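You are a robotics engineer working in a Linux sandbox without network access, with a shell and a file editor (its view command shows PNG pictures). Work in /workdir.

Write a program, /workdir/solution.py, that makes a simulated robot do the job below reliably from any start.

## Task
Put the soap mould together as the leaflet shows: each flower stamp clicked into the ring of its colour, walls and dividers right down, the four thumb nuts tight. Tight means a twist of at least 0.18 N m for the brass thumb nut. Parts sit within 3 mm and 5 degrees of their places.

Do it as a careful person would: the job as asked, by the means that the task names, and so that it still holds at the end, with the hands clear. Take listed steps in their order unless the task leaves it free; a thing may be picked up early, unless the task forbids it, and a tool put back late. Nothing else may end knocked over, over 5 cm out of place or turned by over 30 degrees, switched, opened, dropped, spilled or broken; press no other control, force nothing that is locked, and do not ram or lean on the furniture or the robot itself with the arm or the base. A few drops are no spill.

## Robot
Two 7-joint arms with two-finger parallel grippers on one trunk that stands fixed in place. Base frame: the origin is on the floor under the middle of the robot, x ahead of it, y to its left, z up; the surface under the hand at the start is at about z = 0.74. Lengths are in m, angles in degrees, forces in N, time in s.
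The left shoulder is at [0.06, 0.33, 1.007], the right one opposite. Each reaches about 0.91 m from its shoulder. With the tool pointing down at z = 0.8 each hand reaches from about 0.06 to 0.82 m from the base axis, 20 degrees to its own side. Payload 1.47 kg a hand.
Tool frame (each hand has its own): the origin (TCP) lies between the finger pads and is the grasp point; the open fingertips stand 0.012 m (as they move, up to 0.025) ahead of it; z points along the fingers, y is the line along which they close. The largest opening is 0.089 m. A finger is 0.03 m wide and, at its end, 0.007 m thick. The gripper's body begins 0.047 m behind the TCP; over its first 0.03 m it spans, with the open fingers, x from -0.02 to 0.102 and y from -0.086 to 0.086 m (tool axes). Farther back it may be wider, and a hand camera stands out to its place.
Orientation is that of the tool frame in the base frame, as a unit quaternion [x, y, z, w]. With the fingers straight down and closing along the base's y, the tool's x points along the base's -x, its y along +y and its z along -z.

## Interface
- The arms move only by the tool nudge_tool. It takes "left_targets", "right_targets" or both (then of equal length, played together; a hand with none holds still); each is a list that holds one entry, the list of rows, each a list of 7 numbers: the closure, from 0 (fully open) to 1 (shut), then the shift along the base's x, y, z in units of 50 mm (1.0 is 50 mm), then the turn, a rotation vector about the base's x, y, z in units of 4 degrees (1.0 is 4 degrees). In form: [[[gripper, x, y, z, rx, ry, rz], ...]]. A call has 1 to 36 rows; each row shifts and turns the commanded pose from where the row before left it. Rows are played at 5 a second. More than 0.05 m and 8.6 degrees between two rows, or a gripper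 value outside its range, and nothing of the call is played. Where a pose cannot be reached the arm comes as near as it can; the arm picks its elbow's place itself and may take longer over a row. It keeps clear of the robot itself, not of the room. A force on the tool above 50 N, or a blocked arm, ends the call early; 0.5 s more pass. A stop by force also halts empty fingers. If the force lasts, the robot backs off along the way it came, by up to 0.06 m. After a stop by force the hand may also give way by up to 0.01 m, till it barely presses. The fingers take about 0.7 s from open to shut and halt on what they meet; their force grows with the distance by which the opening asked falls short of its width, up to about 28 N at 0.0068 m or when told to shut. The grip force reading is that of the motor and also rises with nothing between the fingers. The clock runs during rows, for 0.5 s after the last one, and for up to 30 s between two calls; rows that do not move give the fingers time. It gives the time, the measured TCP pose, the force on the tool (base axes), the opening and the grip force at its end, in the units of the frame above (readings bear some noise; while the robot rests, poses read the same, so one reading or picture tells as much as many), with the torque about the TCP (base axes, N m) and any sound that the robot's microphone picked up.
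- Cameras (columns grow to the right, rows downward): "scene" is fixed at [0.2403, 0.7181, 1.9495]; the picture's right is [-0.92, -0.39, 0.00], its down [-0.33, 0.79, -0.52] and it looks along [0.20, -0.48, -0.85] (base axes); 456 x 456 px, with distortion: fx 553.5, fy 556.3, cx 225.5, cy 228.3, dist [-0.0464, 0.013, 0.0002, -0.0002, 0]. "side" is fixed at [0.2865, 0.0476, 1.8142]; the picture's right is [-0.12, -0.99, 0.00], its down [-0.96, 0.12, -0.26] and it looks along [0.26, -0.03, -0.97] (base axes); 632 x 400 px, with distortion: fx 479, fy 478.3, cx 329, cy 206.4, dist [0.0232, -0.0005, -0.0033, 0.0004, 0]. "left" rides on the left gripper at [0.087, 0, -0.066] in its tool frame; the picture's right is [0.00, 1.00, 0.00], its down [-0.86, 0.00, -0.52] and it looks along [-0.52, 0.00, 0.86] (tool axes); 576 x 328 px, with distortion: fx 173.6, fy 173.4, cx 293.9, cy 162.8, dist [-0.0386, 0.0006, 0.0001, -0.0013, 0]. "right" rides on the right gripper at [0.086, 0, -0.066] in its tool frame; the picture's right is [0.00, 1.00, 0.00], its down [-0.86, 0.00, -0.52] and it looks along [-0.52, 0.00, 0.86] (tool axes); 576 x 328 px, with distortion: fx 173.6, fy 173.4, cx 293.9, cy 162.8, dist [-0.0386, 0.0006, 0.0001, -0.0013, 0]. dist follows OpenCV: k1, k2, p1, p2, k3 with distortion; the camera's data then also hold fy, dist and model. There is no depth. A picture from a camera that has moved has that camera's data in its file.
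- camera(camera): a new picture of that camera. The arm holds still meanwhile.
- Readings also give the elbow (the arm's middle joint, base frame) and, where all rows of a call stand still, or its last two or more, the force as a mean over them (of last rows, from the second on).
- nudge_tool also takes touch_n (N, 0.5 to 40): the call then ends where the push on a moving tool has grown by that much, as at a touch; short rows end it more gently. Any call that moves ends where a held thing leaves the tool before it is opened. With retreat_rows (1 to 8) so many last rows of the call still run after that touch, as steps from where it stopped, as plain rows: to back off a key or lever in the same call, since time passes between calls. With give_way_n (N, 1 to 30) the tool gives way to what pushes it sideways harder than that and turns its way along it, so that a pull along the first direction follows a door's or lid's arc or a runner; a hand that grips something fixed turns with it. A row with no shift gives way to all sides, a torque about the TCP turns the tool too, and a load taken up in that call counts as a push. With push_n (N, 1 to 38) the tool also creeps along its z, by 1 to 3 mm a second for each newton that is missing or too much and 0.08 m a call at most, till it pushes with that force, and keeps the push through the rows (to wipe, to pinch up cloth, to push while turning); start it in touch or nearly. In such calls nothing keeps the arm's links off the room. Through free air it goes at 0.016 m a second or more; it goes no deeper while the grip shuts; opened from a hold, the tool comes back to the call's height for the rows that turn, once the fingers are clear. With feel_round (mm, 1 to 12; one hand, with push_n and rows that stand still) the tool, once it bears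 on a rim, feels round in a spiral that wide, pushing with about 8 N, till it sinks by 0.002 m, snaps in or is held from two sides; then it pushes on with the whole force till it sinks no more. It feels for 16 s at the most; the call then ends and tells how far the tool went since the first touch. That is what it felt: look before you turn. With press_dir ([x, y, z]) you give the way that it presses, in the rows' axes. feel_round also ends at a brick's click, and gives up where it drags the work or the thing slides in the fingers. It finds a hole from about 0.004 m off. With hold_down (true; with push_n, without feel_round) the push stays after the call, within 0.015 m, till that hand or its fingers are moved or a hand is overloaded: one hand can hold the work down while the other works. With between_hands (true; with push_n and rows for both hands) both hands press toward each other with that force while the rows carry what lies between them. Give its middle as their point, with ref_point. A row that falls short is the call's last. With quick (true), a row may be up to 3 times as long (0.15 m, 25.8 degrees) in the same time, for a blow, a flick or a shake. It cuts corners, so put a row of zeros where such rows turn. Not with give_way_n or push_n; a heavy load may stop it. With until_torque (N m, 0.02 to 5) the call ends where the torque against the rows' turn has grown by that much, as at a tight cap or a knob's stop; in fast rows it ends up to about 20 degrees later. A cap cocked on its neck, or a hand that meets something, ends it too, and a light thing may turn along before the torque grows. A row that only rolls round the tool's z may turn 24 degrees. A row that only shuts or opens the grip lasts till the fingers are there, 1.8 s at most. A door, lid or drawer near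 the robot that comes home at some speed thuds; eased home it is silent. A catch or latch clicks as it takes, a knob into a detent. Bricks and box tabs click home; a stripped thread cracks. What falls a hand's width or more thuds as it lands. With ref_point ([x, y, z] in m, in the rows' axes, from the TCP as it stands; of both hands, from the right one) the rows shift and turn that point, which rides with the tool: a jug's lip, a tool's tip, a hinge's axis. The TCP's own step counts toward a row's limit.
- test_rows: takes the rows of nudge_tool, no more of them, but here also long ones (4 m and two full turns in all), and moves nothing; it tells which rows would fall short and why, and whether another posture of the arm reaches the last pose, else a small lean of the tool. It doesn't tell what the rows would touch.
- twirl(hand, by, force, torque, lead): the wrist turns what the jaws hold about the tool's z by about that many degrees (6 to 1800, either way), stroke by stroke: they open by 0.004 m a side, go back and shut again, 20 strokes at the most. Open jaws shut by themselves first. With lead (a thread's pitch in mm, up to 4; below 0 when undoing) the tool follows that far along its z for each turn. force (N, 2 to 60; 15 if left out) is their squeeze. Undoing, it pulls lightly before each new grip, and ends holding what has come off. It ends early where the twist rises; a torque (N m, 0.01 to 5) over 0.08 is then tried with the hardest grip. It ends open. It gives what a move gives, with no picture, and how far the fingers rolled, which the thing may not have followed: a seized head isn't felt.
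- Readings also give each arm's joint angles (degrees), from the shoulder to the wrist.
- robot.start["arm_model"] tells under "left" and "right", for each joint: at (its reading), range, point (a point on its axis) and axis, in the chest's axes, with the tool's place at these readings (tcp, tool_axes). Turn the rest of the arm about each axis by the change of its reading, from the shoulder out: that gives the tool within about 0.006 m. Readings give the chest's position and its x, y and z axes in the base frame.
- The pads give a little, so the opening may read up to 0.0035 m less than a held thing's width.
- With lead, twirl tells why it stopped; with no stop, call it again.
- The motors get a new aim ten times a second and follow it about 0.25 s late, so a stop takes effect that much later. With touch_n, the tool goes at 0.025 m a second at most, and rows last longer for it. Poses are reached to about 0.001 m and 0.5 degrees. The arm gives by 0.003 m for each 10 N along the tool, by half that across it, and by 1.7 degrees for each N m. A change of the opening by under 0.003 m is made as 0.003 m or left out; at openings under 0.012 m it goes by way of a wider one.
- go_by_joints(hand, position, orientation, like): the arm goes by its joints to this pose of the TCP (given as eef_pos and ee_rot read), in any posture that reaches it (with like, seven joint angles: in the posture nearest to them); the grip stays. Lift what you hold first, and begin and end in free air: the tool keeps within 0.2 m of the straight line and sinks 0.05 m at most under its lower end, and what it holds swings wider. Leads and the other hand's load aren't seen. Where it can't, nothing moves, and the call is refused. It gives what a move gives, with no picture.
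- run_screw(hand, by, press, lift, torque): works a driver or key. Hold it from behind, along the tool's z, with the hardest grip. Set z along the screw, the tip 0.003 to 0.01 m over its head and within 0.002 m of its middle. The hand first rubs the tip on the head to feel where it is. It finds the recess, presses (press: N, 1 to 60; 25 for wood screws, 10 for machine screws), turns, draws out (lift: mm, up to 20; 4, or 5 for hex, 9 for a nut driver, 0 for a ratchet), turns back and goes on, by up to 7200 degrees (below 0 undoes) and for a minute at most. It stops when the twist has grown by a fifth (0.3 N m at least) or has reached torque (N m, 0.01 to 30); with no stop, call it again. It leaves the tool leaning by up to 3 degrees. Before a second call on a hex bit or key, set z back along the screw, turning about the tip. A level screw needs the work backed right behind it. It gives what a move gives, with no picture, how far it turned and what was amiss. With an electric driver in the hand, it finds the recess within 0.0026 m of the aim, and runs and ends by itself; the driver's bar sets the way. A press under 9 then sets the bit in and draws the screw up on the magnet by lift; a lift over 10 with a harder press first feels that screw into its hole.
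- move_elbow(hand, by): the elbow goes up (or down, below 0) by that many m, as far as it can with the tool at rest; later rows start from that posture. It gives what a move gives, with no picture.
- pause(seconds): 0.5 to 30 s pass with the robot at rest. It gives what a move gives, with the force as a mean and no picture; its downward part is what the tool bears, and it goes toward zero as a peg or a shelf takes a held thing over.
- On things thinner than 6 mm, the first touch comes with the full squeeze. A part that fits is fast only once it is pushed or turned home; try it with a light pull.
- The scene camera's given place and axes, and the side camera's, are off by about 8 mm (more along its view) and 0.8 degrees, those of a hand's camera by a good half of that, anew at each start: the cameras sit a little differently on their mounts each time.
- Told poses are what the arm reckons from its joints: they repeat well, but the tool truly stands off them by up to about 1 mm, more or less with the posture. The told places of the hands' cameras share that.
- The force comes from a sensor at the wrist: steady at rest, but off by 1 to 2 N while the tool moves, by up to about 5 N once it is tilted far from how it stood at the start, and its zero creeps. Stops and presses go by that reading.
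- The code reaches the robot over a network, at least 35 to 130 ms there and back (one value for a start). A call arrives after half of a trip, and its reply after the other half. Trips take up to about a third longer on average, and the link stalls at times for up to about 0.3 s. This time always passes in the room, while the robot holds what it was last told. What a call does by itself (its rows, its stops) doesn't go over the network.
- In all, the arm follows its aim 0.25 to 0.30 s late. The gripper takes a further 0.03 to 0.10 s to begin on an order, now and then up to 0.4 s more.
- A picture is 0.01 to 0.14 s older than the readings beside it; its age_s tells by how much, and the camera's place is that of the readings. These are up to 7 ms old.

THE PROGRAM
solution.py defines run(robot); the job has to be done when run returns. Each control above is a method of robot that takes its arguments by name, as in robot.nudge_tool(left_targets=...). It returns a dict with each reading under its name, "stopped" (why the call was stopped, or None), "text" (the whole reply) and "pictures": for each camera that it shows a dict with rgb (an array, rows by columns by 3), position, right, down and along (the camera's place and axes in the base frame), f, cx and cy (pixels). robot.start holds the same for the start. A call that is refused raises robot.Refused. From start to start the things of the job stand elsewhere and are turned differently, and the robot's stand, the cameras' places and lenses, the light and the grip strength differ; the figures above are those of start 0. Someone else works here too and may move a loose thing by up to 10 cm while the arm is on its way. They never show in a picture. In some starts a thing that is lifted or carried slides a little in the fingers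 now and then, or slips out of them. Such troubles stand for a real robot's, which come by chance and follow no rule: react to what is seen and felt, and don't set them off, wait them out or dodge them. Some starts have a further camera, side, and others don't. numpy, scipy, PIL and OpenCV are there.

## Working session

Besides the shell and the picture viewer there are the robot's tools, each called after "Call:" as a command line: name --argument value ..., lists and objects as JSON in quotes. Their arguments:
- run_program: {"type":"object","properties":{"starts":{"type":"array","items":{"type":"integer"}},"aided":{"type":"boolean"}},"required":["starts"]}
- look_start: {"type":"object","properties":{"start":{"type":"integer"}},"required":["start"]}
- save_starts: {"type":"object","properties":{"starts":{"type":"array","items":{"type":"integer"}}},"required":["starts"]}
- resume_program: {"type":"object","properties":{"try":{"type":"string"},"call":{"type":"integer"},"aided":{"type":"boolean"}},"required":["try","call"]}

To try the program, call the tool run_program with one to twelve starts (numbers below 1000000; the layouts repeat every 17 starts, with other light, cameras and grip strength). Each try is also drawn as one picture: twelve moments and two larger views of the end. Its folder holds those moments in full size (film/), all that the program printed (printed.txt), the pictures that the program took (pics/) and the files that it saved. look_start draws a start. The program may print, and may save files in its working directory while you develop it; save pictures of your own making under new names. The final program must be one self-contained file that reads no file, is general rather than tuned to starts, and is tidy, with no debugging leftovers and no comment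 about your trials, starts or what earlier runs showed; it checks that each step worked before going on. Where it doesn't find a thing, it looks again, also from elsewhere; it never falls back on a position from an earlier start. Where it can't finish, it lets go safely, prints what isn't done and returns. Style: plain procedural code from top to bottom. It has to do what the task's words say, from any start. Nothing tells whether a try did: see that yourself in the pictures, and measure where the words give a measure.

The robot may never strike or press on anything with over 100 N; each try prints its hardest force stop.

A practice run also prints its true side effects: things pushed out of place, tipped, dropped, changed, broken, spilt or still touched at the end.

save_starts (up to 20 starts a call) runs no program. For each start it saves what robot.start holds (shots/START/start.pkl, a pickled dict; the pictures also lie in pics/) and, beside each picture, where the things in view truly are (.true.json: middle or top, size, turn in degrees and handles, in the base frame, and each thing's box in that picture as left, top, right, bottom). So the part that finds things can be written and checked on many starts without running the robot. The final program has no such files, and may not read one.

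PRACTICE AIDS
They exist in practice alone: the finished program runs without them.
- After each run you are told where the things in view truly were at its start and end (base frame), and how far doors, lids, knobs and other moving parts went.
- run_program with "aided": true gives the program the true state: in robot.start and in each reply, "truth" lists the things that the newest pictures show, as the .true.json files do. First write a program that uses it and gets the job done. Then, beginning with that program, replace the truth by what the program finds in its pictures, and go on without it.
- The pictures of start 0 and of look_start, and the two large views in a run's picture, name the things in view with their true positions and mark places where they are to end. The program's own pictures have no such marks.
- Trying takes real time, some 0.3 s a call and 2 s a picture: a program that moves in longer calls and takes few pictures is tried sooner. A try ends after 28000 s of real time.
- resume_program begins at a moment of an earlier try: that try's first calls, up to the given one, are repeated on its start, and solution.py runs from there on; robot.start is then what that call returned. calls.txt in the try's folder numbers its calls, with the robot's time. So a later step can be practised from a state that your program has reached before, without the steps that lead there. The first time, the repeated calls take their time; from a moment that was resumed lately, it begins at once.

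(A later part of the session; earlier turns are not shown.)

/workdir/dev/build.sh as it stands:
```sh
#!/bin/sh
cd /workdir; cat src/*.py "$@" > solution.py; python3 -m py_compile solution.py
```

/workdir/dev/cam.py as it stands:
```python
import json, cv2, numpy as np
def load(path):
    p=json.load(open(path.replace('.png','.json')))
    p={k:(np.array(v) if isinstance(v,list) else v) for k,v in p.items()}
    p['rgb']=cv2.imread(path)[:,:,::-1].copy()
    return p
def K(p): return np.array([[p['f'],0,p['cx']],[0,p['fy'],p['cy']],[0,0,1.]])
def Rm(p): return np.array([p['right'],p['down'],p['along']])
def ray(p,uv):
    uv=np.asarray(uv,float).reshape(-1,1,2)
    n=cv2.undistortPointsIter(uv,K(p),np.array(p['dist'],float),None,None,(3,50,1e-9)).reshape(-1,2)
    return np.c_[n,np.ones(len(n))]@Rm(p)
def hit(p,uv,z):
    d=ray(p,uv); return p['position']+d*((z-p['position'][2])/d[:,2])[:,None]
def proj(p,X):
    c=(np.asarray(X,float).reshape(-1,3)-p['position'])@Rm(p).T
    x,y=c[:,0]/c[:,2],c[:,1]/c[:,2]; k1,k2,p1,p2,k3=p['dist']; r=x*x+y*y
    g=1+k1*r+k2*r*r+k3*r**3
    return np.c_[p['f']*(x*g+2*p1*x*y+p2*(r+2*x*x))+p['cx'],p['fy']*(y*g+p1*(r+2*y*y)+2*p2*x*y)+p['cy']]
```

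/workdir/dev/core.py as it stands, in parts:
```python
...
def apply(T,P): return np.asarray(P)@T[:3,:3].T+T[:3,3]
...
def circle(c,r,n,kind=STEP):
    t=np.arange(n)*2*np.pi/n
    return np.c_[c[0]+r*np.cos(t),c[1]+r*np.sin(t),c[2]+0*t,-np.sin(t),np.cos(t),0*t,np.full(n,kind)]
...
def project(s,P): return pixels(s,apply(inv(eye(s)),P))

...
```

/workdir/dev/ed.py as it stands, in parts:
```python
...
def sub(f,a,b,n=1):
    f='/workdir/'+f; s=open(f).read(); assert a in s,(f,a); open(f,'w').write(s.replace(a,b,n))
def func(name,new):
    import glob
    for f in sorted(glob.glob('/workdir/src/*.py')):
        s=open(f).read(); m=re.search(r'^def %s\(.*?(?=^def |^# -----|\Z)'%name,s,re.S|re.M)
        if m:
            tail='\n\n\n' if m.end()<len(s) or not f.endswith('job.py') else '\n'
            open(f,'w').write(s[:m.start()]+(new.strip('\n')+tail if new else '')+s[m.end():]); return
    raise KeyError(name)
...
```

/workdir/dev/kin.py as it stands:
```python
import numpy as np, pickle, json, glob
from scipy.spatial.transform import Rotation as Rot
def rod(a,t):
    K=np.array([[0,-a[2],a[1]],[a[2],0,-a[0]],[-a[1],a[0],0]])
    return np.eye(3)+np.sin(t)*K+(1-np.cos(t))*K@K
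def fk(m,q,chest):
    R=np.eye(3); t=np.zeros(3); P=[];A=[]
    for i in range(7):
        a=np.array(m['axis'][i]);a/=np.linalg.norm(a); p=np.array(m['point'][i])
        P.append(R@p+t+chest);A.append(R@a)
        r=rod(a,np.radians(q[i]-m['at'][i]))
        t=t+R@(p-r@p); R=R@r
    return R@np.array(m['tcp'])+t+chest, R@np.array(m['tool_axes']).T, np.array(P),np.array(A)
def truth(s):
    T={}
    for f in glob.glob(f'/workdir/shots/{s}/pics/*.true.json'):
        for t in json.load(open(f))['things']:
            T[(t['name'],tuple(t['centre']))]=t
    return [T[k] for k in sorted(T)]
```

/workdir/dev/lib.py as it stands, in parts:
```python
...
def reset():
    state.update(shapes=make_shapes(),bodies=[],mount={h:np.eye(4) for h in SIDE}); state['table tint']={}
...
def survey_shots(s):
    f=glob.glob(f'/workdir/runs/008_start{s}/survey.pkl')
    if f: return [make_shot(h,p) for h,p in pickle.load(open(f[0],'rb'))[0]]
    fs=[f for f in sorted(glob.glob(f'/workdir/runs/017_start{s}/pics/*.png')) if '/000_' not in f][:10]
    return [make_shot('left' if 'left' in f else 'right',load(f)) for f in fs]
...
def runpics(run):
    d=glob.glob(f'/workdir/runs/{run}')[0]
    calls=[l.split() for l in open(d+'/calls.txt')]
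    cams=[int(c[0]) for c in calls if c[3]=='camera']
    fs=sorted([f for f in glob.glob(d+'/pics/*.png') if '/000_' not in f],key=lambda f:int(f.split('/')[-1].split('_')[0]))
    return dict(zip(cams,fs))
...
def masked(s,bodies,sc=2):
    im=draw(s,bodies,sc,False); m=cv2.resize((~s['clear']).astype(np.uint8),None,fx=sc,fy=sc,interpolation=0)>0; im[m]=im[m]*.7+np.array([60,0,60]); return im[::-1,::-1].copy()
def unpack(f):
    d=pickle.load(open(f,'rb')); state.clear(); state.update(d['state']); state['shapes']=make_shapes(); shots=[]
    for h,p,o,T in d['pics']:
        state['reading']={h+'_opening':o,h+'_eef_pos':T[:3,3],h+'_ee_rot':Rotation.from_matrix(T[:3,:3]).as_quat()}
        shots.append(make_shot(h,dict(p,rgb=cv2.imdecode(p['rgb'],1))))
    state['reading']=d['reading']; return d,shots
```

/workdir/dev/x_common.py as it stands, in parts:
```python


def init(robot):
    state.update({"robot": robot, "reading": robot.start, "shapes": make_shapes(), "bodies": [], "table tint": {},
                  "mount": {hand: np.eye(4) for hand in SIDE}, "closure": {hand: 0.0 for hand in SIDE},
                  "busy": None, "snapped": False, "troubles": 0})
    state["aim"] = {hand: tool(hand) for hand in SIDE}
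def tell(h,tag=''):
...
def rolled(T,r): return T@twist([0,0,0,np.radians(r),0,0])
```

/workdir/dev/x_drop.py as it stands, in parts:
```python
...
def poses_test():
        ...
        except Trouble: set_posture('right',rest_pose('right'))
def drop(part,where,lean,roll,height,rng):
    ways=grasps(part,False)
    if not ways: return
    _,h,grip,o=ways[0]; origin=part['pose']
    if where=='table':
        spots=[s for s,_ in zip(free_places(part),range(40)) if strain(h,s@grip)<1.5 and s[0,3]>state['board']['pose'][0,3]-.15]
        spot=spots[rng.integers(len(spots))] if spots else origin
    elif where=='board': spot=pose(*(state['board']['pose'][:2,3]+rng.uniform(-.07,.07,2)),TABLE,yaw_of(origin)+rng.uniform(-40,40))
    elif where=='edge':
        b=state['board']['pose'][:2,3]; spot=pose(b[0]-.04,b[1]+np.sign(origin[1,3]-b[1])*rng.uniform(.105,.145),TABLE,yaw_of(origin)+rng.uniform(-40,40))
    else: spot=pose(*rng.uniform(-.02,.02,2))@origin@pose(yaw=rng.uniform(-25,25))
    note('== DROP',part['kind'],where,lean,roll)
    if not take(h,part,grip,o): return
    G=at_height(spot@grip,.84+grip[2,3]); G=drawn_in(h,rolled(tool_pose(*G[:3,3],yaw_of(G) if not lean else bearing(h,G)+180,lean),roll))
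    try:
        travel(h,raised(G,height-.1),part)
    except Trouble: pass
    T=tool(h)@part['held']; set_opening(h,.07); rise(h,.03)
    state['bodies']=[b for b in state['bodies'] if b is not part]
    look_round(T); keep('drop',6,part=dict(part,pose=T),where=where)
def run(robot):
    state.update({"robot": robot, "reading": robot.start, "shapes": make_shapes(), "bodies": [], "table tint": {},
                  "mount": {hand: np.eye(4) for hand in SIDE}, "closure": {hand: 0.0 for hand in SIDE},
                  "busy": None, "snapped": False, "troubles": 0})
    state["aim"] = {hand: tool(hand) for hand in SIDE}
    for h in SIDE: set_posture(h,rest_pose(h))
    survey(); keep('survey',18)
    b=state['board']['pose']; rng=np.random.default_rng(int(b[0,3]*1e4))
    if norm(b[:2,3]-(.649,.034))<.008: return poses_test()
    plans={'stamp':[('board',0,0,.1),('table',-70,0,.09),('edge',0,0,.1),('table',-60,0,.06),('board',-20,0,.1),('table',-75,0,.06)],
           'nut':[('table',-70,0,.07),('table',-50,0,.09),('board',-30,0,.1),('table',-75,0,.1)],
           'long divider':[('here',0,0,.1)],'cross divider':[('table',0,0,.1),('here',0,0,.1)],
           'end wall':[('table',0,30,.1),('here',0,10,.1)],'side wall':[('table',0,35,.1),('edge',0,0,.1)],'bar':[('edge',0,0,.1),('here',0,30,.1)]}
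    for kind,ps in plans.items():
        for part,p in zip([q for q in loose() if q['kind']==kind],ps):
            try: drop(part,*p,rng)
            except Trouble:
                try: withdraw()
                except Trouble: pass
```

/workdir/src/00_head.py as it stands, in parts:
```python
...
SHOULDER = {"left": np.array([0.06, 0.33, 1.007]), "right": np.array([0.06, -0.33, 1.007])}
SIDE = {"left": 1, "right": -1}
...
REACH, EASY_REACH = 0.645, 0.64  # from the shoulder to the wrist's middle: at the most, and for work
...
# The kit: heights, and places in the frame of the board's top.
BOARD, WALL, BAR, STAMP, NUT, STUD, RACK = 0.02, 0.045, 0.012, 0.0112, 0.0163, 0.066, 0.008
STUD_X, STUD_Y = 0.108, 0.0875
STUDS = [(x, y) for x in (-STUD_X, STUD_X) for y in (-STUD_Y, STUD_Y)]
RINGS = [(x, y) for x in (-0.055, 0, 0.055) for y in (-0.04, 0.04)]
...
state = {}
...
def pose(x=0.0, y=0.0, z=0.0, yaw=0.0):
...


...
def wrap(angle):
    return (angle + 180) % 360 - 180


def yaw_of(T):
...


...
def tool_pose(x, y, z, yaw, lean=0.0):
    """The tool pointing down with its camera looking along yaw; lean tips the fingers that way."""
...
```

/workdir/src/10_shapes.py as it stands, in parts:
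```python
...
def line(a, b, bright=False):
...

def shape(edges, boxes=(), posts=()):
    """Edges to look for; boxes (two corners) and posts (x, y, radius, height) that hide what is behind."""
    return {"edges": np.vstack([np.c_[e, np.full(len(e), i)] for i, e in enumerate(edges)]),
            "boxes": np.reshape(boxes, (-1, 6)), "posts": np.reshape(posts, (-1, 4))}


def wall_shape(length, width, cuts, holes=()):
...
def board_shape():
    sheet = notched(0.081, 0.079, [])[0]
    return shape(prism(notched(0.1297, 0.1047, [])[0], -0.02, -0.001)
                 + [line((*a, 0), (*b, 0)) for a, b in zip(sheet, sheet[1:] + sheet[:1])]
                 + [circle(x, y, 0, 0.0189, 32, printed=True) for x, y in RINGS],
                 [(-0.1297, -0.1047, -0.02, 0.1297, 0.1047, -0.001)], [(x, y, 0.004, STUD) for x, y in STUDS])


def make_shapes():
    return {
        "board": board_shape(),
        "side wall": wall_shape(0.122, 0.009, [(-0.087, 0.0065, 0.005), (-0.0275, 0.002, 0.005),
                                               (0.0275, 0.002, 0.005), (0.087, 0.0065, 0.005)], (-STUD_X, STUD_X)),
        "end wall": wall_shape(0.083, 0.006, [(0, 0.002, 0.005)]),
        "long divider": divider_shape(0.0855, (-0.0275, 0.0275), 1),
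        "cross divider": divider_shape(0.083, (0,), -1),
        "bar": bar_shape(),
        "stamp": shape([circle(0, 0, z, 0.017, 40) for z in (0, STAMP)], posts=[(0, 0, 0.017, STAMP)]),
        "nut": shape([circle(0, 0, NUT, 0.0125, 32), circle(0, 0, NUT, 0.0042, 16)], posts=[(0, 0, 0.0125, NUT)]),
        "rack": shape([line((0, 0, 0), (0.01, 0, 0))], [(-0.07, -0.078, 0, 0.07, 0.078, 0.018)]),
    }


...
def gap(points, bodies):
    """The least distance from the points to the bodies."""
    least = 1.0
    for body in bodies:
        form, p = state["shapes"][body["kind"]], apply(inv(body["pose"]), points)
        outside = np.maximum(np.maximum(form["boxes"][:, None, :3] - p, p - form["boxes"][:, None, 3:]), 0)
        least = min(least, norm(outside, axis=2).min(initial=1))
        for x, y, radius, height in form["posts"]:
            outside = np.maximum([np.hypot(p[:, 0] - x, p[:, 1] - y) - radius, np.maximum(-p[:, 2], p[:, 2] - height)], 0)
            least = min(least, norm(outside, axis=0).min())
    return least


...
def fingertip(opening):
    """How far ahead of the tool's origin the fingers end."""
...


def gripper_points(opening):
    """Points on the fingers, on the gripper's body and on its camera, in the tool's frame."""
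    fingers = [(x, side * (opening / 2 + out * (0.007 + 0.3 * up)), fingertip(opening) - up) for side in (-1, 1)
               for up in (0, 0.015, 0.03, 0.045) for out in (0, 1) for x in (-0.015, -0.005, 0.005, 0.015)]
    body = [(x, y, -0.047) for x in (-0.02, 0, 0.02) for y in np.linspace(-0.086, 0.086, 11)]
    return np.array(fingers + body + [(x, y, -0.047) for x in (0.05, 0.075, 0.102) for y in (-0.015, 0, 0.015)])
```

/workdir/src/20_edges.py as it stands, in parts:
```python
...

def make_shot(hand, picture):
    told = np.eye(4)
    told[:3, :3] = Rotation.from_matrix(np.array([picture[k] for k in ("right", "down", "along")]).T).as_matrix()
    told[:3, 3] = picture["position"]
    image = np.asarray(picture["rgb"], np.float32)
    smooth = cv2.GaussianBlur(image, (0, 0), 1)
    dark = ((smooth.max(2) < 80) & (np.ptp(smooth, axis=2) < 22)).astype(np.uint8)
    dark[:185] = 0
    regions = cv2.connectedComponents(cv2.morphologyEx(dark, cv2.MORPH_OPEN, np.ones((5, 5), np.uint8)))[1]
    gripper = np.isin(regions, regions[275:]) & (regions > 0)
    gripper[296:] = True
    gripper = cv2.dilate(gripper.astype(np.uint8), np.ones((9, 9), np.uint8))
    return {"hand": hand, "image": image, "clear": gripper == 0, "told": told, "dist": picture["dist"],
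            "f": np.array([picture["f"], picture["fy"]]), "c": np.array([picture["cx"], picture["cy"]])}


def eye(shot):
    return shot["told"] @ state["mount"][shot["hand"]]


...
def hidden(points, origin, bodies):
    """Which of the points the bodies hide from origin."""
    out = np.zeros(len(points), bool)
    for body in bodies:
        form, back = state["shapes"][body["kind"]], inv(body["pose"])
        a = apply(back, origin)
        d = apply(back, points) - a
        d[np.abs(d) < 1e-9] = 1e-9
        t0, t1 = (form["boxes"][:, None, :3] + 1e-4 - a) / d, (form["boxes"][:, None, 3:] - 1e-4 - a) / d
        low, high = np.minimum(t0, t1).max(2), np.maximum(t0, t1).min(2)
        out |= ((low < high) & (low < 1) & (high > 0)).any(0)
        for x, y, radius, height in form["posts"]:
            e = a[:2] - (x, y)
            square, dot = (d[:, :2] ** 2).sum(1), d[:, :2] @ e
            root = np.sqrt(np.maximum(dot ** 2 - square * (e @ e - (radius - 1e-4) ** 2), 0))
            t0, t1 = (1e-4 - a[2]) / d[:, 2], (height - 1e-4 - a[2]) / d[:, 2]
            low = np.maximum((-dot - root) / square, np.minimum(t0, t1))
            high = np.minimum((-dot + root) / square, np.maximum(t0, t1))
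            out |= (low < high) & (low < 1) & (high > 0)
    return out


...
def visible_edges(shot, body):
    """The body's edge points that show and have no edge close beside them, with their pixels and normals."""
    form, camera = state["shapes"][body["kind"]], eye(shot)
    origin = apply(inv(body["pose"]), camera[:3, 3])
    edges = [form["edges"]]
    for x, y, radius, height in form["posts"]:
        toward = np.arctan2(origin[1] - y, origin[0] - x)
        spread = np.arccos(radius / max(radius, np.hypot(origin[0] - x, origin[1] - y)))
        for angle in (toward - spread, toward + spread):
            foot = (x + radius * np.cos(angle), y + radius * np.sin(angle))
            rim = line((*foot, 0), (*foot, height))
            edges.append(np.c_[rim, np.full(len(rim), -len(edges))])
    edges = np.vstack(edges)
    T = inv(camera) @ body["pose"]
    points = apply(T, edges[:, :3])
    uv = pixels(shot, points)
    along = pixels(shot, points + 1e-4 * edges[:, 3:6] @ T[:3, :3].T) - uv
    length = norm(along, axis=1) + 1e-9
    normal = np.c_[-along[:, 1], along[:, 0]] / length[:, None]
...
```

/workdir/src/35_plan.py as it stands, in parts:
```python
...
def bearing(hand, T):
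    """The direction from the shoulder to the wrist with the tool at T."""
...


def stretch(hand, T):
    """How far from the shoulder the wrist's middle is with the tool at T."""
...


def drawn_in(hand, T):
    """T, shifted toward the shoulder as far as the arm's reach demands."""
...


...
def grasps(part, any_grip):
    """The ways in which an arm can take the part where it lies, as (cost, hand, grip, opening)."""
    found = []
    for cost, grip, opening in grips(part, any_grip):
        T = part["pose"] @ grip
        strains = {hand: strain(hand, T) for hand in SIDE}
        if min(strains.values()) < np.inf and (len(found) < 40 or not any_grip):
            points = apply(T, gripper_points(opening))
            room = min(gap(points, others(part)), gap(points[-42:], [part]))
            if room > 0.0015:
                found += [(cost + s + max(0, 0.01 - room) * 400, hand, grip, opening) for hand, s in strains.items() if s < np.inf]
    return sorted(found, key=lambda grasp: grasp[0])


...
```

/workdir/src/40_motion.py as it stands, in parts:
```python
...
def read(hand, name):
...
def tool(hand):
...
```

```bash
cd /workdir && cut -c1-190 runs/023_start121/log.txt | grep -v TROUBLE | sed 's/right //; s/ joints//; s/^#[0-9]* t[0-9]* *//'; ls runs/023_start121
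```

```text
at  left (500.5 120.2 899.5 y-89.9) wound 275 s0.371 [  2   6   8 129  59  53  59] elbow [ 14.4  32.  129.2]
at  left (499.5 250.5 1000.3 y-90.1) wound 254 s0.407 [-11   1  -4 122  53  82  55] elbow [ 11.8  34.4 129.9]
at L 0.38 -0.3 270 -70 (380.5 -300.2 879.2 y-84.9) wound 306 s0.336 [  27   24  -60  135   60  105 -165] elbow [ 21.  -30.5 126.3]
at       back (379.7 -299.7 880.4 y-84.6) wound 270 s0.273 [ 26 -24 -21 154 -11  49 -81] elbow [  0.4 -37.8 129.5]
at L 0.38 -0.3 235 -70 (379.7 -299.3 879.7 y-119.5) wound 280 s0.196 [  43  -58  -89  168   21   30 -117] elbow [ -8.7 -53.8 116.1]
at       back (380.0 -300.9 880.3 y-119.9) wound 235 s0.272 [ 19 -23 -14 154  -7  48 -49] elbow [  0.1 -36.3 129.7]
at L 0.38 -0.3 305 -70 (379.8 -300.1 880.1 y-49.7) wound 328 s0.449 [  18   34  -41  111   40  116 -173] elbow [ 26.  -30.3 122.6]
at       back (379.9 -299.8 880.1 y-49.4) wound 305 s0.273 [  34  -25  -29  154  -16   50 -112] elbow [  0.7 -39.8 129.2]
at L 0.38 -0.3 90 -70 (380.2 -299.5 879.3 y95.2) wound 54 s0.337 [ -3  18  46 135 -56  99 161] elbow [ 18.8 -29.9 127.4]
at       back (380.1 -300.2 881.1 y95.5) wound 90 s0.272 [ -5 -23  11 154   5  48  86] elbow [ -0.5 -31.5 129.7]
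at L 0.38 -0.3 125 -70 (379.8 -299.9 880.0 y130.1) wound 79 s0.196 [-32 -45  82 166 -44  37 133] elbow [ -8.6 -18.  121.8]
at       back (380.3 -299.4 879.7 y130.5) wound 125 s0.273 [  3 -22   2 154   1  48  54] elbow [ -0.1 -33.1 129.8]
at L 0.5 -0.4 270 -70 (500.0 -400.1 880.3 y-99.2) wound 297 s0.435 [ -18   29  -21  114   62   97 -150] elbow [ 23.  -40.5 124. ]
at       back (499.8 -400.3 880.4 y-99.2) wound 270 s0.388 [ 10   2 -19 130   1  48 -90] elbow [ 12.2 -33.6 129.8]
at L 0.5 -0.4 235 -70 (500.7 -400.2 880.7 y-133.9) wound 266 s0.294 [  -2   11  -34  142   90   74 -150] elbow [ 15.6 -36.4 128.7]
at       back (499.5 -400.5 879.4 y-134.2) wound 235 s0.387 [ 10   2 -19 130   1  48 -56] elbow [ 12.2 -33.7 129.8]
at L 0.5 -0.4 305 -70 (500.6 -399.9 880.1 y-63.8) wound 323 s0.563 [ -20   48  -14   79   42  119 -154] elbow [ 29.3 -42.5 116.7]
at       back (499.4 -399.6 880.7 y-64.2) wound 305 s0.387 [  12    2  -22  130    1   48 -125] elbow [ 12.  -33.6 129.8]
at L 0.5 -0.4 90 -70 (499.4 -398.9 879.9 y80.8) wound 62 s0.436 [ 38  29 -22 115 -50  83 142] elbow [ 21.7 -23.1 123.9]
at       back (500.1 -400.5 879.2 y81.2) wound 90 s0.388 [ 16   2 -26 130   2  48  88] elbow [ 12.3 -33.5 129.8]
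at L 0.5 -0.4 125 -70 (499.3 -400.0 879.9 y116.1) wound 94 s0.291 [ 26   9  -8 143 -86  68 149] elbow [ 15.  -29.5 128.9]
at       back (500.2 -399.7 879.3 y115.8) wound 125 s0.389 [ 13   2 -22 130   1  48  54] elbow [ 12.3 -33.6 129.8]
at L 0.62 -0.3 270 -70 (619.9 -300.8 880.5 y-87.1) wound 292 s0.537 [ -22   44    3   87   59   92 -135] elbow [ 28.5 -41.8 118.2]
at       back (620.6 -300.4 879.5 y-86.8) wound 270 s0.500 [  8  22  -6 102   3  55 -92] elbow [ 21.9 -31.2 125.8]
at L 0.62 -0.3 235 -70 (619.7 -299.6 879.9 y-121.9) wound 259 s0.396 [ -13   24   -4  121   91   67 -142] elbow [ 22.  -37.1 125.5]
at       back (619.8 -299.6 879.9 y-121.9) wound 235 s0.499 [ 12  22 -10 103   4  55 -58] elbow [ 21.8 -30.6 125.8]
at L 0.62 -0.3 305 -70 (594.7 -301.0 879.8 y-51.7) wound 321 s0.646 [ -19   75   12   31   37  127 -130] elbow [ 34.4 -41.5 103.1]
at       back (620.0 -300.1 880.0 y-52.1) wound 305 s0.499 [   7   22   -4  103    2   55 -126] elbow [ 21.9 -31.5 125.8]
at L 0.62 -0.3 90 -70 (620.1 -299.9 880.7 y92.9) wound 67 s0.539 [ 56  53 -43  89 -34  76 123] elbow [ 23.2 -13.7 115.4]
at       back (620.1 -300.2 880.1 y93.2) wound 90 s0.499 [ 28  25 -29 102  14  56  80] elbow [ 21.7 -27.4 125.4]
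at L 0.62 -0.3 125 -70 (619.8 -300.4 880.5 y128.3) wound 101 s0.395 [ 62  30 -44 122 -78  48 140] elbow [ 17.8 -18.7 124. ]
at       back (620.5 -299.8 878.7 y128.0) wound 125 s0.499 [ 25  24 -25 102  12  56  47] elbow [ 21.8 -28.1 125.5]
at L 0.5 0 270 -70 (499.7 0.7 879.2 y-53.1) wound 293 s0.528 [   0   44   18   91   50   85 -133] elbow [ 29.8 -31.2 118.5]
at       back (499.8 -1.1 879.7 y-53.2) wound 270 s0.489 [ 32  20   5 106  -2  54 -89] elbow [ 18.5 -24.5 126.4]
at L 0.5 0 235 -70 (500.7 0.5 880.6 y-88.0) wound 260 s0.387 [   3   23   14  123   87   61 -142] elbow [ 21.9 -30.8 125.8]
at       back (499.9 -0.9 879.8 y-88.1) wound 235 s0.488 [ 36  20   1 106   0  54 -55] elbow [ 18.1 -24.1 126.4]
at L 0.5 0 305 -70 (487.2 -9.8 879.1 y-18.2) wound 321 s0.643 [  11   73   23   37   28  123 -129] elbow [ 34.5 -25.4 104.4]
at       back (499.3 -0.1 880.8 y-18.2) wound 305 s0.489 [  26   21   12  105   -5   55 -122] elbow [ 19.1 -25.4 126.3]
at L 0.5 0 90 -70 (500.6 -0.6 880.8 y126.8) wound 67 s0.528 [ 86  47 -35  92 -41  79 128] elbow [ 10.9  -8.8 117.3]
at       back (499.5 0.5 879.4 y126.9) wound 90 s0.489 [ 54  21 -18 105   8  55  85] elbow [ 16.4 -21.7 126.2]
at L 0.5 0 125 -70 (500.0 0.4 879.8 y161.9) wound 100 s0.386 [ 90  27 -36 123 -81  52 142] elbow [  9.1 -16.1 125. ]
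at       back (500.8 -0.1 880.3 y161.9) wound 125 s0.491 [ 49  21 -14 105   6  55  51] elbow [ 16.9 -22.2 126.2]
at L 0.38 -0.05 270 -70 (379.6 -49.9 880.1 y-48.9) wound 299 s0.418 [  23   25  -12  118   59   94 -150] elbow [ 22.2 -27.2 125. ]
at       back (379.5 -50.2 880.2 y-48.7) wound 270 s0.369 [ 44  -2  -3 134   0  48 -90] elbow [  9.3 -30.1 130.1]
at L 0.38 -0.05 235 -70 (381.4 -50.1 880.1 y-83.7) wound 268 s0.277 [  36    7  -23  146   87   72 -150] elbow [ 13.9 -29.9 129.2]
at       back (379.2 -50.5 880.1 y-83.8) wound 235 s0.369 [ 41  -2   0 134   0  48 -55] elbow [  9.3 -30.1 130.1]
at L 0.38 -0.05 305 -70 (379.4 -50.5 880.9 y-13.6) wound 324 s0.542 [  24   43   -5   87   37  114 -153] elbow [ 27.8 -23.6 118.7]
at       back (380.1 -49.3 879.6 y-13.9) wound 305 s0.369 [  47   -2   -6  134    0   47 -125] elbow [  9.4 -30.1 130.1]
at L 0.38 -0.05 90 -70 (379.9 -50.4 880.4 y131.2) wound 61 s0.418 [ 66  25   4 118 -57  91 149] elbow [ 12.6 -17.3 125.1]
at       back (380.3 -50.2 880.0 y131.3) wound 90 s0.369 [ 44  -2  -3 134   0  47  90] elbow [  9.4 -30.1 130.1]
at L 0.38 -0.05 125 -70 (379.0 -50.0 880.1 y166.1) wound 92 s0.276 [ 49   6  21 146 -87  72 150] elbow [  9.9 -25.6 129.3]
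at       back (380.5 -50.1 880.5 y165.9) wound 125 s0.370 [ 41  -2   0 134   0  48  55] elbow [  9.4 -30.  130.1]
calls.txt
film
film.png
finger6.pkl
finger8.pkl
log.txt
pics
printed.txt
solution.py
```

```bash
cd /workdir/dev && cat > t7.py <<'E'
from lib import *
ims=[]
for f,y,(x0,x1,z0,z1),res in (('finger6',-.0125,(-.05,.05,-.06,.04),.00016),('finger8',0,(-.15,.2,-.31,.04),.00056)):
    d,sh=unpack('/workdir/runs/023_start121/%s.pkl'%f); s=sh[0]
    x,z=np.meshgrid(np.arange(625)*res+x0,np.arange(625)*res+z0)
    uv=project(s,apply(d['other'],np.c_[x.ravel(),0*x.ravel()+y,z.ravel()])).reshape(625,625,2).astype(np.float32)
    im=cv2.remap(s['image'],uv,None,cv2.INTER_CUBIC).clip(0,255).astype(np.uint8)[:,:,::-1].copy()
    g=.01 if res<.0003 else .05
    for a in np.arange(-.4,.4,g):
        for b in np.arange(-.4,.4,g): cv2.circle(im,(int((a-x0)/res),int((b-z0)/res)),4 if abs(a)+abs(b)<1e-6 else 1,(0,255,255),-1)
    ims.append(im)
cv2.imwrite('v.png',np.hstack(ims))
E
OMP_NUM_THREADS=1 python3 t7.py
```

```text
(no output)
```

View /workdir/dev/v.png

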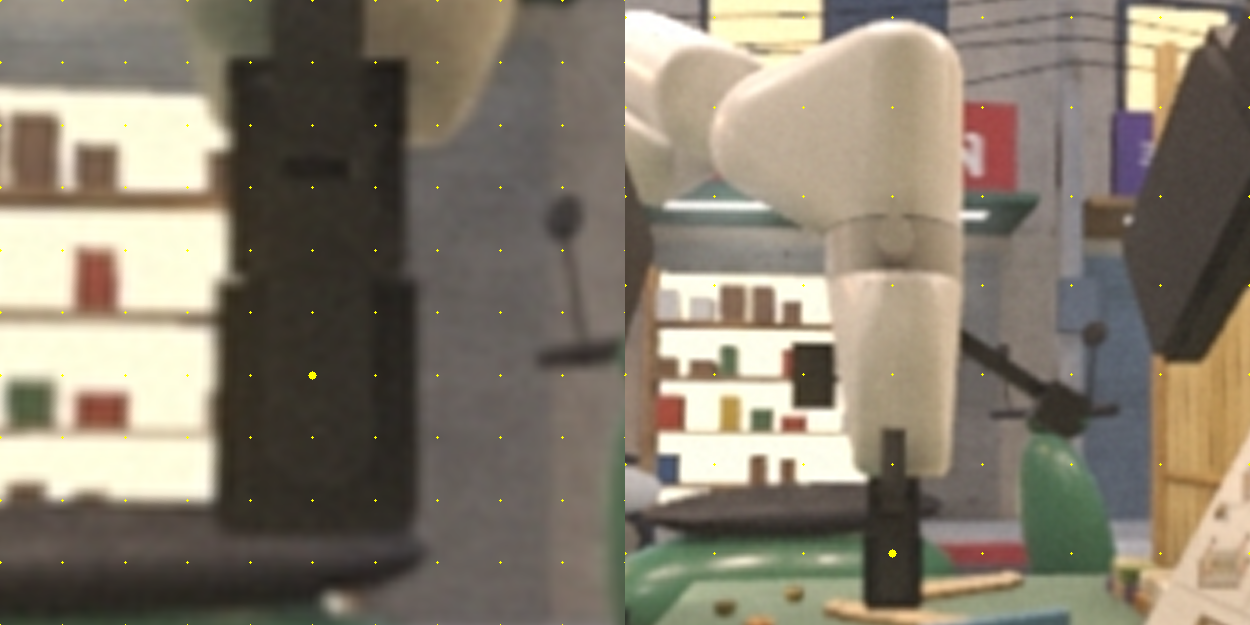

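```bash
cd /workdir && cp -r src src_base && cd dev && cat > e1.py <<'E'
from ed import *
# ---- shapes
func('shape','''
def shape(edges, boxes=(), posts=()):
    """Edges to look for; boxes (two corners) and posts (x, y, radius, foot, top) that hide what is behind."""
    return {"edges": np.vstack([np.c_[e, np.full(len(e), i)] for i, e in enumerate(edges)]),
            "boxes": np.reshape(boxes, (-1, 6)), "posts": np.reshape(posts, (-1, 5))}
''')
sub('src/10_shapes.py','''                 [(-0.1297, -0.1047, -0.02, 0.1297, 0.1047, -0.001)], [(x, y, 0.004, STUD) for x, y in STUDS])''',
'''                 [(-0.1297, -0.1047, -0.02, 0.1297, 0.1047, -0.001)]
                 + [(x - 0.003, y - 0.003, 0, x + 0.003, y + 0.003, 0.006) for x, y in RINGS],
                 [(x, y, 0.004, 0, STUD) for x, y in STUDS])''')
sub('src/10_shapes.py','''        "stamp": shape([circle(0, 0, z, 0.017, 40) for z in (0, STAMP)], posts=[(0, 0, 0.017, STAMP)]),
        "nut": shape([circle(0, 0, NUT, 0.0125, 32), circle(0, 0, NUT, 0.0042, 16)], posts=[(0, 0, 0.0125, NUT)]),''',
'''        "stamp": shape([circle(0, 0, z, 0.017, 40) for z in (0, STAMP)] + [circle(0, 0, 0, 0.004, 16)],
                       posts=[(0, 0, 0.017, 0, STAMP)]),
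        "nut": shape([circle(0, 0, z, 0.0125, 32) for z in (COLLAR, NUT)] + [circle(0, 0, 0, 0.0085, 24)]
                     + [circle(0, 0, z, 0.0042, 16) for z in (0, NUT)],
                     posts=[(0, 0, 0.0125, COLLAR, NUT), (0, 0, 0.0085, 0, COLLAR)]),''')
sub('src/00_head.py','''BOARD, WALL, BAR, STAMP, NUT, STUD, RACK = 0.02, 0.045, 0.012, 0.0112, 0.0163, 0.066, 0.008''',
'''BOARD, WALL, BAR, STAMP, NUT, COLLAR, STUD, RACK = 0.02, 0.045, 0.012, 0.0112, 0.0163, 0.005, 0.066, 0.008''')
sub('src/10_shapes.py','''        for x, y, radius, height in form["posts"]:
            outside = np.maximum([np.hypot(p[:, 0] - x, p[:, 1] - y) - radius, np.maximum(-p[:, 2], p[:, 2] - height)], 0)''',
'''        for x, y, radius, foot, top in form["posts"]:
            outside = np.maximum([np.hypot(p[:, 0] - x, p[:, 1] - y) - radius, np.maximum(foot - p[:, 2], p[:, 2] - top)], 0)''')
func('gripper_points','''
def finger_points(opening):
    """Points on the two fingers, in the tool's frame."""
    side, up, out, x = (v.ravel() for v in np.meshgrid((-1, 1), (0, 0.005, 0.01, 0.016, 0.023, 0.03, 0.045), (0, 1),
                                                       np.linspace(-0.015, 0.015, 6), indexing="ij"))
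    return np.c_[x, side * (opening / 2 + out * (0.007 + 0.3 * up)), fingertip(opening) - up]


def hand_points():
    """Points on the gripper's body, its camera and the wrist, in the tool's frame."""
    body = [(x, y, -0.047) for x in (-0.02, 0, 0.02) for y in np.linspace(-0.086, 0.086, 11)]
    camera = [(x, y, -0.047) for x in (0.05, 0.075, 0.102) for y in (-0.015, 0, 0.015)]
    wrist = [(x, y, z) for x in (-0.04, 0.04) for y in (-0.04, -0.02, 0, 0.02, 0.04) for z in np.linspace(-0.08, -0.26, 7)]
    return np.array(body + camera + wrist)


def gripper_points(opening):
    return np.vstack([finger_points(opening), hand_points()])
''')
# ---- edges
func('make_shot','''
def make_shot(hand, picture):
    """A hand's picture with its camera's data, and which pixels its own gripper leaves clear."""
    told = np.eye(4)
    told[:3, :3] = Rotation.from_matrix(np.array([picture[k] for k in ("right", "down", "along")]).T).as_matrix()
    told[:3, 3] = picture["position"]
    shot = {"hand": hand, "image": np.asarray(picture["rgb"], np.float32), "told": told, "dist": picture["dist"],
            "f": np.array([picture["f"], picture["fy"]]), "c": np.array([picture["cx"], picture["cy"]])}
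    opening = read(hand, "opening")
    pieces = [[(x, y, -0.046) for x in (-0.02, 0.033) for y in np.linspace(-0.09, 0.09, 7)]]
    for side, finger in zip((-1, 1), np.split(finger_points(opening), 2)):
        root = [(0.02, side * 0.086, -0.047), (-0.015, side * min(opening / 2, 0.035), -0.047)]
        pieces += [finger, np.vstack([finger[finger[:, 2] < fingertip(opening) - 0.028], root])]
    covered = np.zeros(shot["image"].shape[:2], np.uint8)
    for piece in pieces:
        cv2.fillConvexPoly(covered, cv2.convexHull(np.rint(project(shot, apply(tool(hand), piece))).astype(np.int32)), 1)
    shot["clear"] = cv2.dilate(covered, np.ones((9, 9), np.uint8)) == 0
    return shot
''')
sub('src/20_edges.py','''        for x, y, radius, height in form["posts"]:
            e =''','''        for x, y, radius, foot, top in form["posts"]:
            e =''')
sub('src/20_edges.py','(1e-4 - a[2]) / d[:, 2], (height - 1e-4 - a[2]) / d[:, 2]','(foot + 1e-4 - a[2]) / d[:, 2], (top - 1e-4 - a[2]) / d[:, 2]')
sub('src/20_edges.py','''    for x, y, radius, height in form["posts"]:
        toward''','''    for x, y, radius, foot, top in form["posts"]:
        toward''')
sub('src/20_edges.py','''            foot = (x + radius * np.cos(angle), y + radius * np.sin(angle))
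            rim = line((*foot, 0), (*foot, height))''','''            flank = (x + radius * np.cos(angle), y + radius * np.sin(angle))
            rim = line((*flank, foot), (*flank, top))''')
func('strain','''
def forearm(hand, T):
    """The forearm's direction in the tool's frame, with the tool at T and the elbow up."""
    upper, lower, far = 0.2975, 0.351, stretch(hand, T)
    climb = np.arcsin(np.clip((apply(T, [0, 0, -0.247]) - SHOULDER[hand])[2] / far, -1, 1))
    slope = climb - np.arccos(min(1, (far ** 2 + lower ** 2 - upper ** 2) / (2 * far * lower))) - np.radians(13)
    return apply(pose(yaw=bearing(hand, T)), [np.cos(slope), 0, np.sin(slope)]) @ T[:3, :3]


def strain(hand, T):
    """How awkward it is for this arm to work at T; infinite where it can't."""
    far = stretch(hand, T)
    if not 0.15 < far < EASY_REACH or T[1, 3] * SIDE[hand] < -0.2:
        return np.inf
    x, y, z = forearm(hand, T)
    spare = min(np.degrees(np.arctan2(abs(y), -x)), abs(wrap(yaw_of(T) - bearing(hand, T))))  # of the last joint
    if spare < 12 or z > np.cos(np.radians(15)):
        return np.inf
    return max(0, 50 - spare) / 25 + max(0, far - 0.55) * 10 + max(0, -0.17 - T[1, 3] * SIDE[hand]) * 60
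''')
E
python3 e1.py; cat > t7.py <<'E'
from lib import *
import re
reset()
for l in open('/workdir/runs/023_start121/log.txt'):
    m=re.search(r'L (\S+) (\S+) (\S+) (\S+) right.*joints \[(.*?)\]',l)
    if m:
        x,y,d,lean=map(float,m.groups()[:4]); q=[float(v) for v in m.group(5).split()]
        G=drawn_in('right',tool_pose(x,y,.88,bearing('right',tool_pose(x,y,.9,0))+d,lean)); f=forearm('right',G)
        print(x,y,d,'spare %.0f/%.0f bend %.0f/%.0f strain %.1f'%(np.degrees(np.arctan2(abs(f[1]),-f[0])),180-abs(q[6]),np.degrees(np.arccos(f[2])),q[5],strain('right',G)),end=' | ')
for x in (.28,.35,.5,.6,.7):
    G=tool_pose(x,-.3,.77,180); print(x,stretch('right',G),np.degrees(np.arccos(forearm('right',G)[2])))
d,sh=unpack('/workdir/runs/021_start121/drop65.pkl'); CAM={}
ims=[masked(sh[1],[],2)[:420,120:1020]]
for f in ('drop65','drop228'):
    d,sh=unpack('/workdir/runs/021_start121/%s.pkl'%f); CAM[sh[0]['hand']]=inv(d['pics'][0][3])@sh[0]['told']
f=runpics('021_start121')[211]; p=load(f); h='left' if 'left' in f else 'right'; T=np.eye(4); T[:3,:3]=np.array([p[k] for k in ('right','down','along')]).T; T[:3,3]=p['position']; T=T@inv(CAM[h])
state['reading']={h+'_opening':.036,h+'_eef_pos':T[:3,3],h+'_ee_rot':Rotation.from_matrix(T[:3,:3]).as_quat()}
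ims.append(masked(make_shot(h,p),[],2)[:420,120:1020])
cv2.imwrite('v.png',np.vstack(ims))
E
OMP_NUM_THREADS=1 python3 t7.py
```

```text
0.38 -0.3 270.0 spare 15/15 bend 81/105 strain 1.4 | 0.38 -0.3 235.0 spare 7/63 bend 71/30 strain inf | 0.38 -0.3 305.0 spare 16/7 bend 96/116 strain 1.4 | 0.38 -0.3 90.0 spare 15/19 bend 81/99 strain 1.4 | 0.38 -0.3 125.0 spare 7/47 bend 71/37 strain inf | 0.5 -0.4 270.0 spare 25/30 bend 85/97 strain 1.0 | 0.5 -0.4 235.0 spare 15/30 bend 70/74 strain 1.4 | 0.5 -0.4 305.0 spare 26/26 bend 107/119 strain 1.1 | 0.5 -0.4 90.0 spare 25/38 bend 85/83 strain 1.0 | 0.5 -0.4 125.0 spare 15/31 bend 70/68 strain 1.4 | 0.62 -0.3 270.0 spare 38/45 bend 89/92 strain 0.5 | 0.62 -0.3 235.0 spare 26/38 bend 67/67 strain 1.0 | 0.62 -0.3 305.0 spare 44/50 bend 123/127 strain inf | 0.62 -0.3 90.0 spare 38/57 bend 89/76 strain 0.5 | 0.62 -0.3 125.0 spare 26/40 bend 67/48 strain 1.0 | 0.5 0.0 270.0 spare 36/47 bend 88/85 strain 0.5 | 0.5 0.0 235.0 spare 25/38 bend 68/61 strain 1.0 | 0.5 0.0 305.0 spare 43/51 bend 122/123 strain inf | 0.5 0.0 90.0 spare 36/52 bend 88/79 strain 0.5 | 0.5 0.0 125.0 spare 25/38 bend 68/52 strain 1.0 | 0.38 -0.05 270.0 spare 23/30 bend 84/94 strain 1.1 | 0.38 -0.05 235.0 spare 14/30 bend 70/72 strain 1.4 | 0.38 -0.05 305.0 spare 24/27 bend 105/114 strain 1.0 | 0.38 -0.05 90.0 spare 23/31 bend 84/91 strain 1.1 | 0.38 -0.05 125.0 spare 14/30 bend 70/72 strain 1.4 | 0.28 0.14637801394681774 24.02079551031529
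0.35 0.21577943738729075 22.09656919877358
0.5 0.3651584939496165 29.527953887196162
0.6 0.4649402444609641 38.461394537182315
0.7 0.5647912744047845 51.14677434552524
```

View /workdir/dev/v.png

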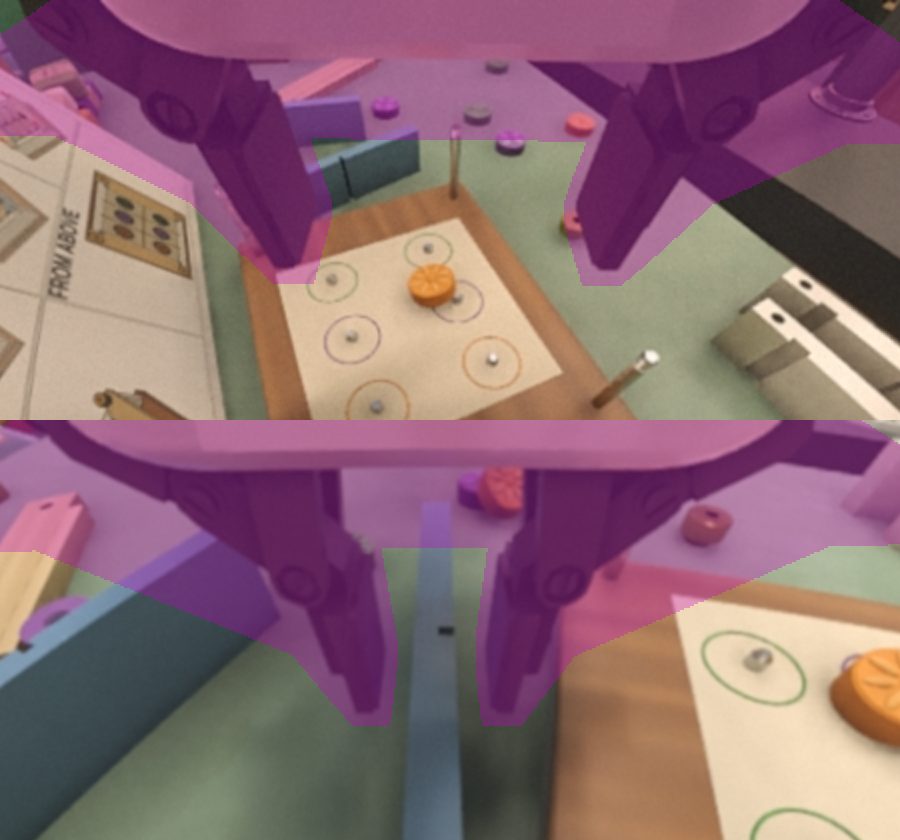

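```bash
cd /workdir/dev && cat > e1.py <<'E'
from ed import *
sub('src/20_edges.py','''    opening = read(hand, "opening")
    pieces = [[(x, y, -0.046) for x in (-0.02, 0.033) for y in np.linspace(-0.09, 0.09, 7)]]
    for side, finger in zip((-1, 1), np.split(finger_points(opening), 2)):
        root = [(0.02, side * 0.086, -0.047), (-0.015, side * min(opening / 2, 0.035), -0.047)]
        pieces += [finger, np.vstack([finger[finger[:, 2] < fingertip(opening) - 0.028], root])]
    covered = np.zeros(shot["image"].shape[:2], np.uint8)
    for piece in pieces:
        cv2.fillConvexPoly(covered, cv2.convexHull(np.rint(project(shot, apply(tool(hand), piece))).astype(np.int32)), 1)
    shot["clear"] = cv2.dilate(covered, np.ones((9, 9), np.uint8)) == 0
''','''    opening, covered = read(hand, "opening"), np.zeros(shot["image"].shape[:2], np.uint8)
    covered[int(project(shot, apply(tool(hand), [(0.032, 0, -0.046)]))[0, 1]):] = 1
    for side, finger in zip((-1, 1), np.split(finger_points(opening), 2)):
        root = [(0, side * 0.095, -0.045), (-0.015, side * min(opening / 2, 0.035), -0.047)]
        for piece in (finger, np.vstack([finger[finger[:, 2] < fingertip(opening) - 0.028] * (0.6, 1, 1), root])):
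            cv2.fillConvexPoly(covered, cv2.convexHull(np.int32(project(shot, apply(tool(hand), piece)) + 0.5)), 1)
    shot["clear"] = cv2.dilate(covered, np.ones((7, 7), np.uint8)) == 0
''')
sub('src/35_plan.py','0.15 < far','0.1 < far')
s=open('x_drop.py').read()
s=s[s.index('def drop('):]
s=s.replace("bearing(h,G)+180,lean","bearing(h,G)+90*SIDE[h],lean").replace("    if norm(b[:2,3]-(.649,.034))<.008: return poses_test()\n","")
s=s.replace("s[0,3]>state['board']['pose'][0,3]-.15]","s[0,3]>.47]").replace("range(40)","range(120)")
s=s.replace("""    plans={""","""    plans={'long divider':[('here',0,0,.1)],'cross divider':[('table',0,0,.1),('board',0,0,.1)],""").replace("""           'long divider':[('here',0,0,.1)],'cross divider':[('table',0,0,.1),('here',0,0,.1)],\n""","")
s=s.replace("('table',-70,0,.09),('edge',0,0,.1),('table',-60,0,.06),('board',-20,0,.1),('table',-75,0,.06)]","('table',-80,0,.06),('edge',0,0,.1),('table',-85,0,.06),('board',-20,0,.1),('table',-90,0,.06)]")
open('x_drop.py','w').write('\n\n'+s)
E
python3 e1.py; OMP_NUM_THREADS=1 python3 t7.py >/dev/null; cd ..; dev/build.sh dev/log.py dev/x_common.py dev/x_drop.py
```

```text
(no output)
```

View /workdir/dev/v.png

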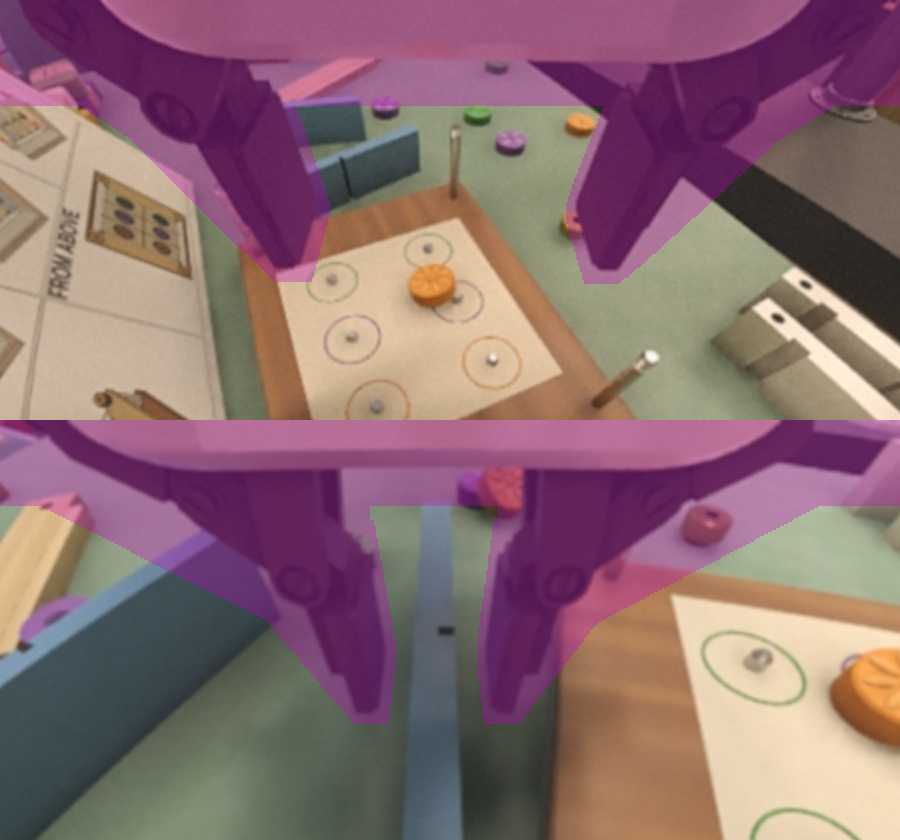

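```bash
cd /workdir/dev && python3 - <<'E'
from ed import *
sub('src/20_edges.py','(0.032, 0, -0.046)','(0.027, 0, -0.047)')
sub('src/35_plan.py','gap(points[-42:], [part])','gap(apply(T, hand_points()), [part])')
E
cd ..; dev/build.sh dev/log.py dev/x_common.py dev/x_drop.py
```

```text
(no output)
```

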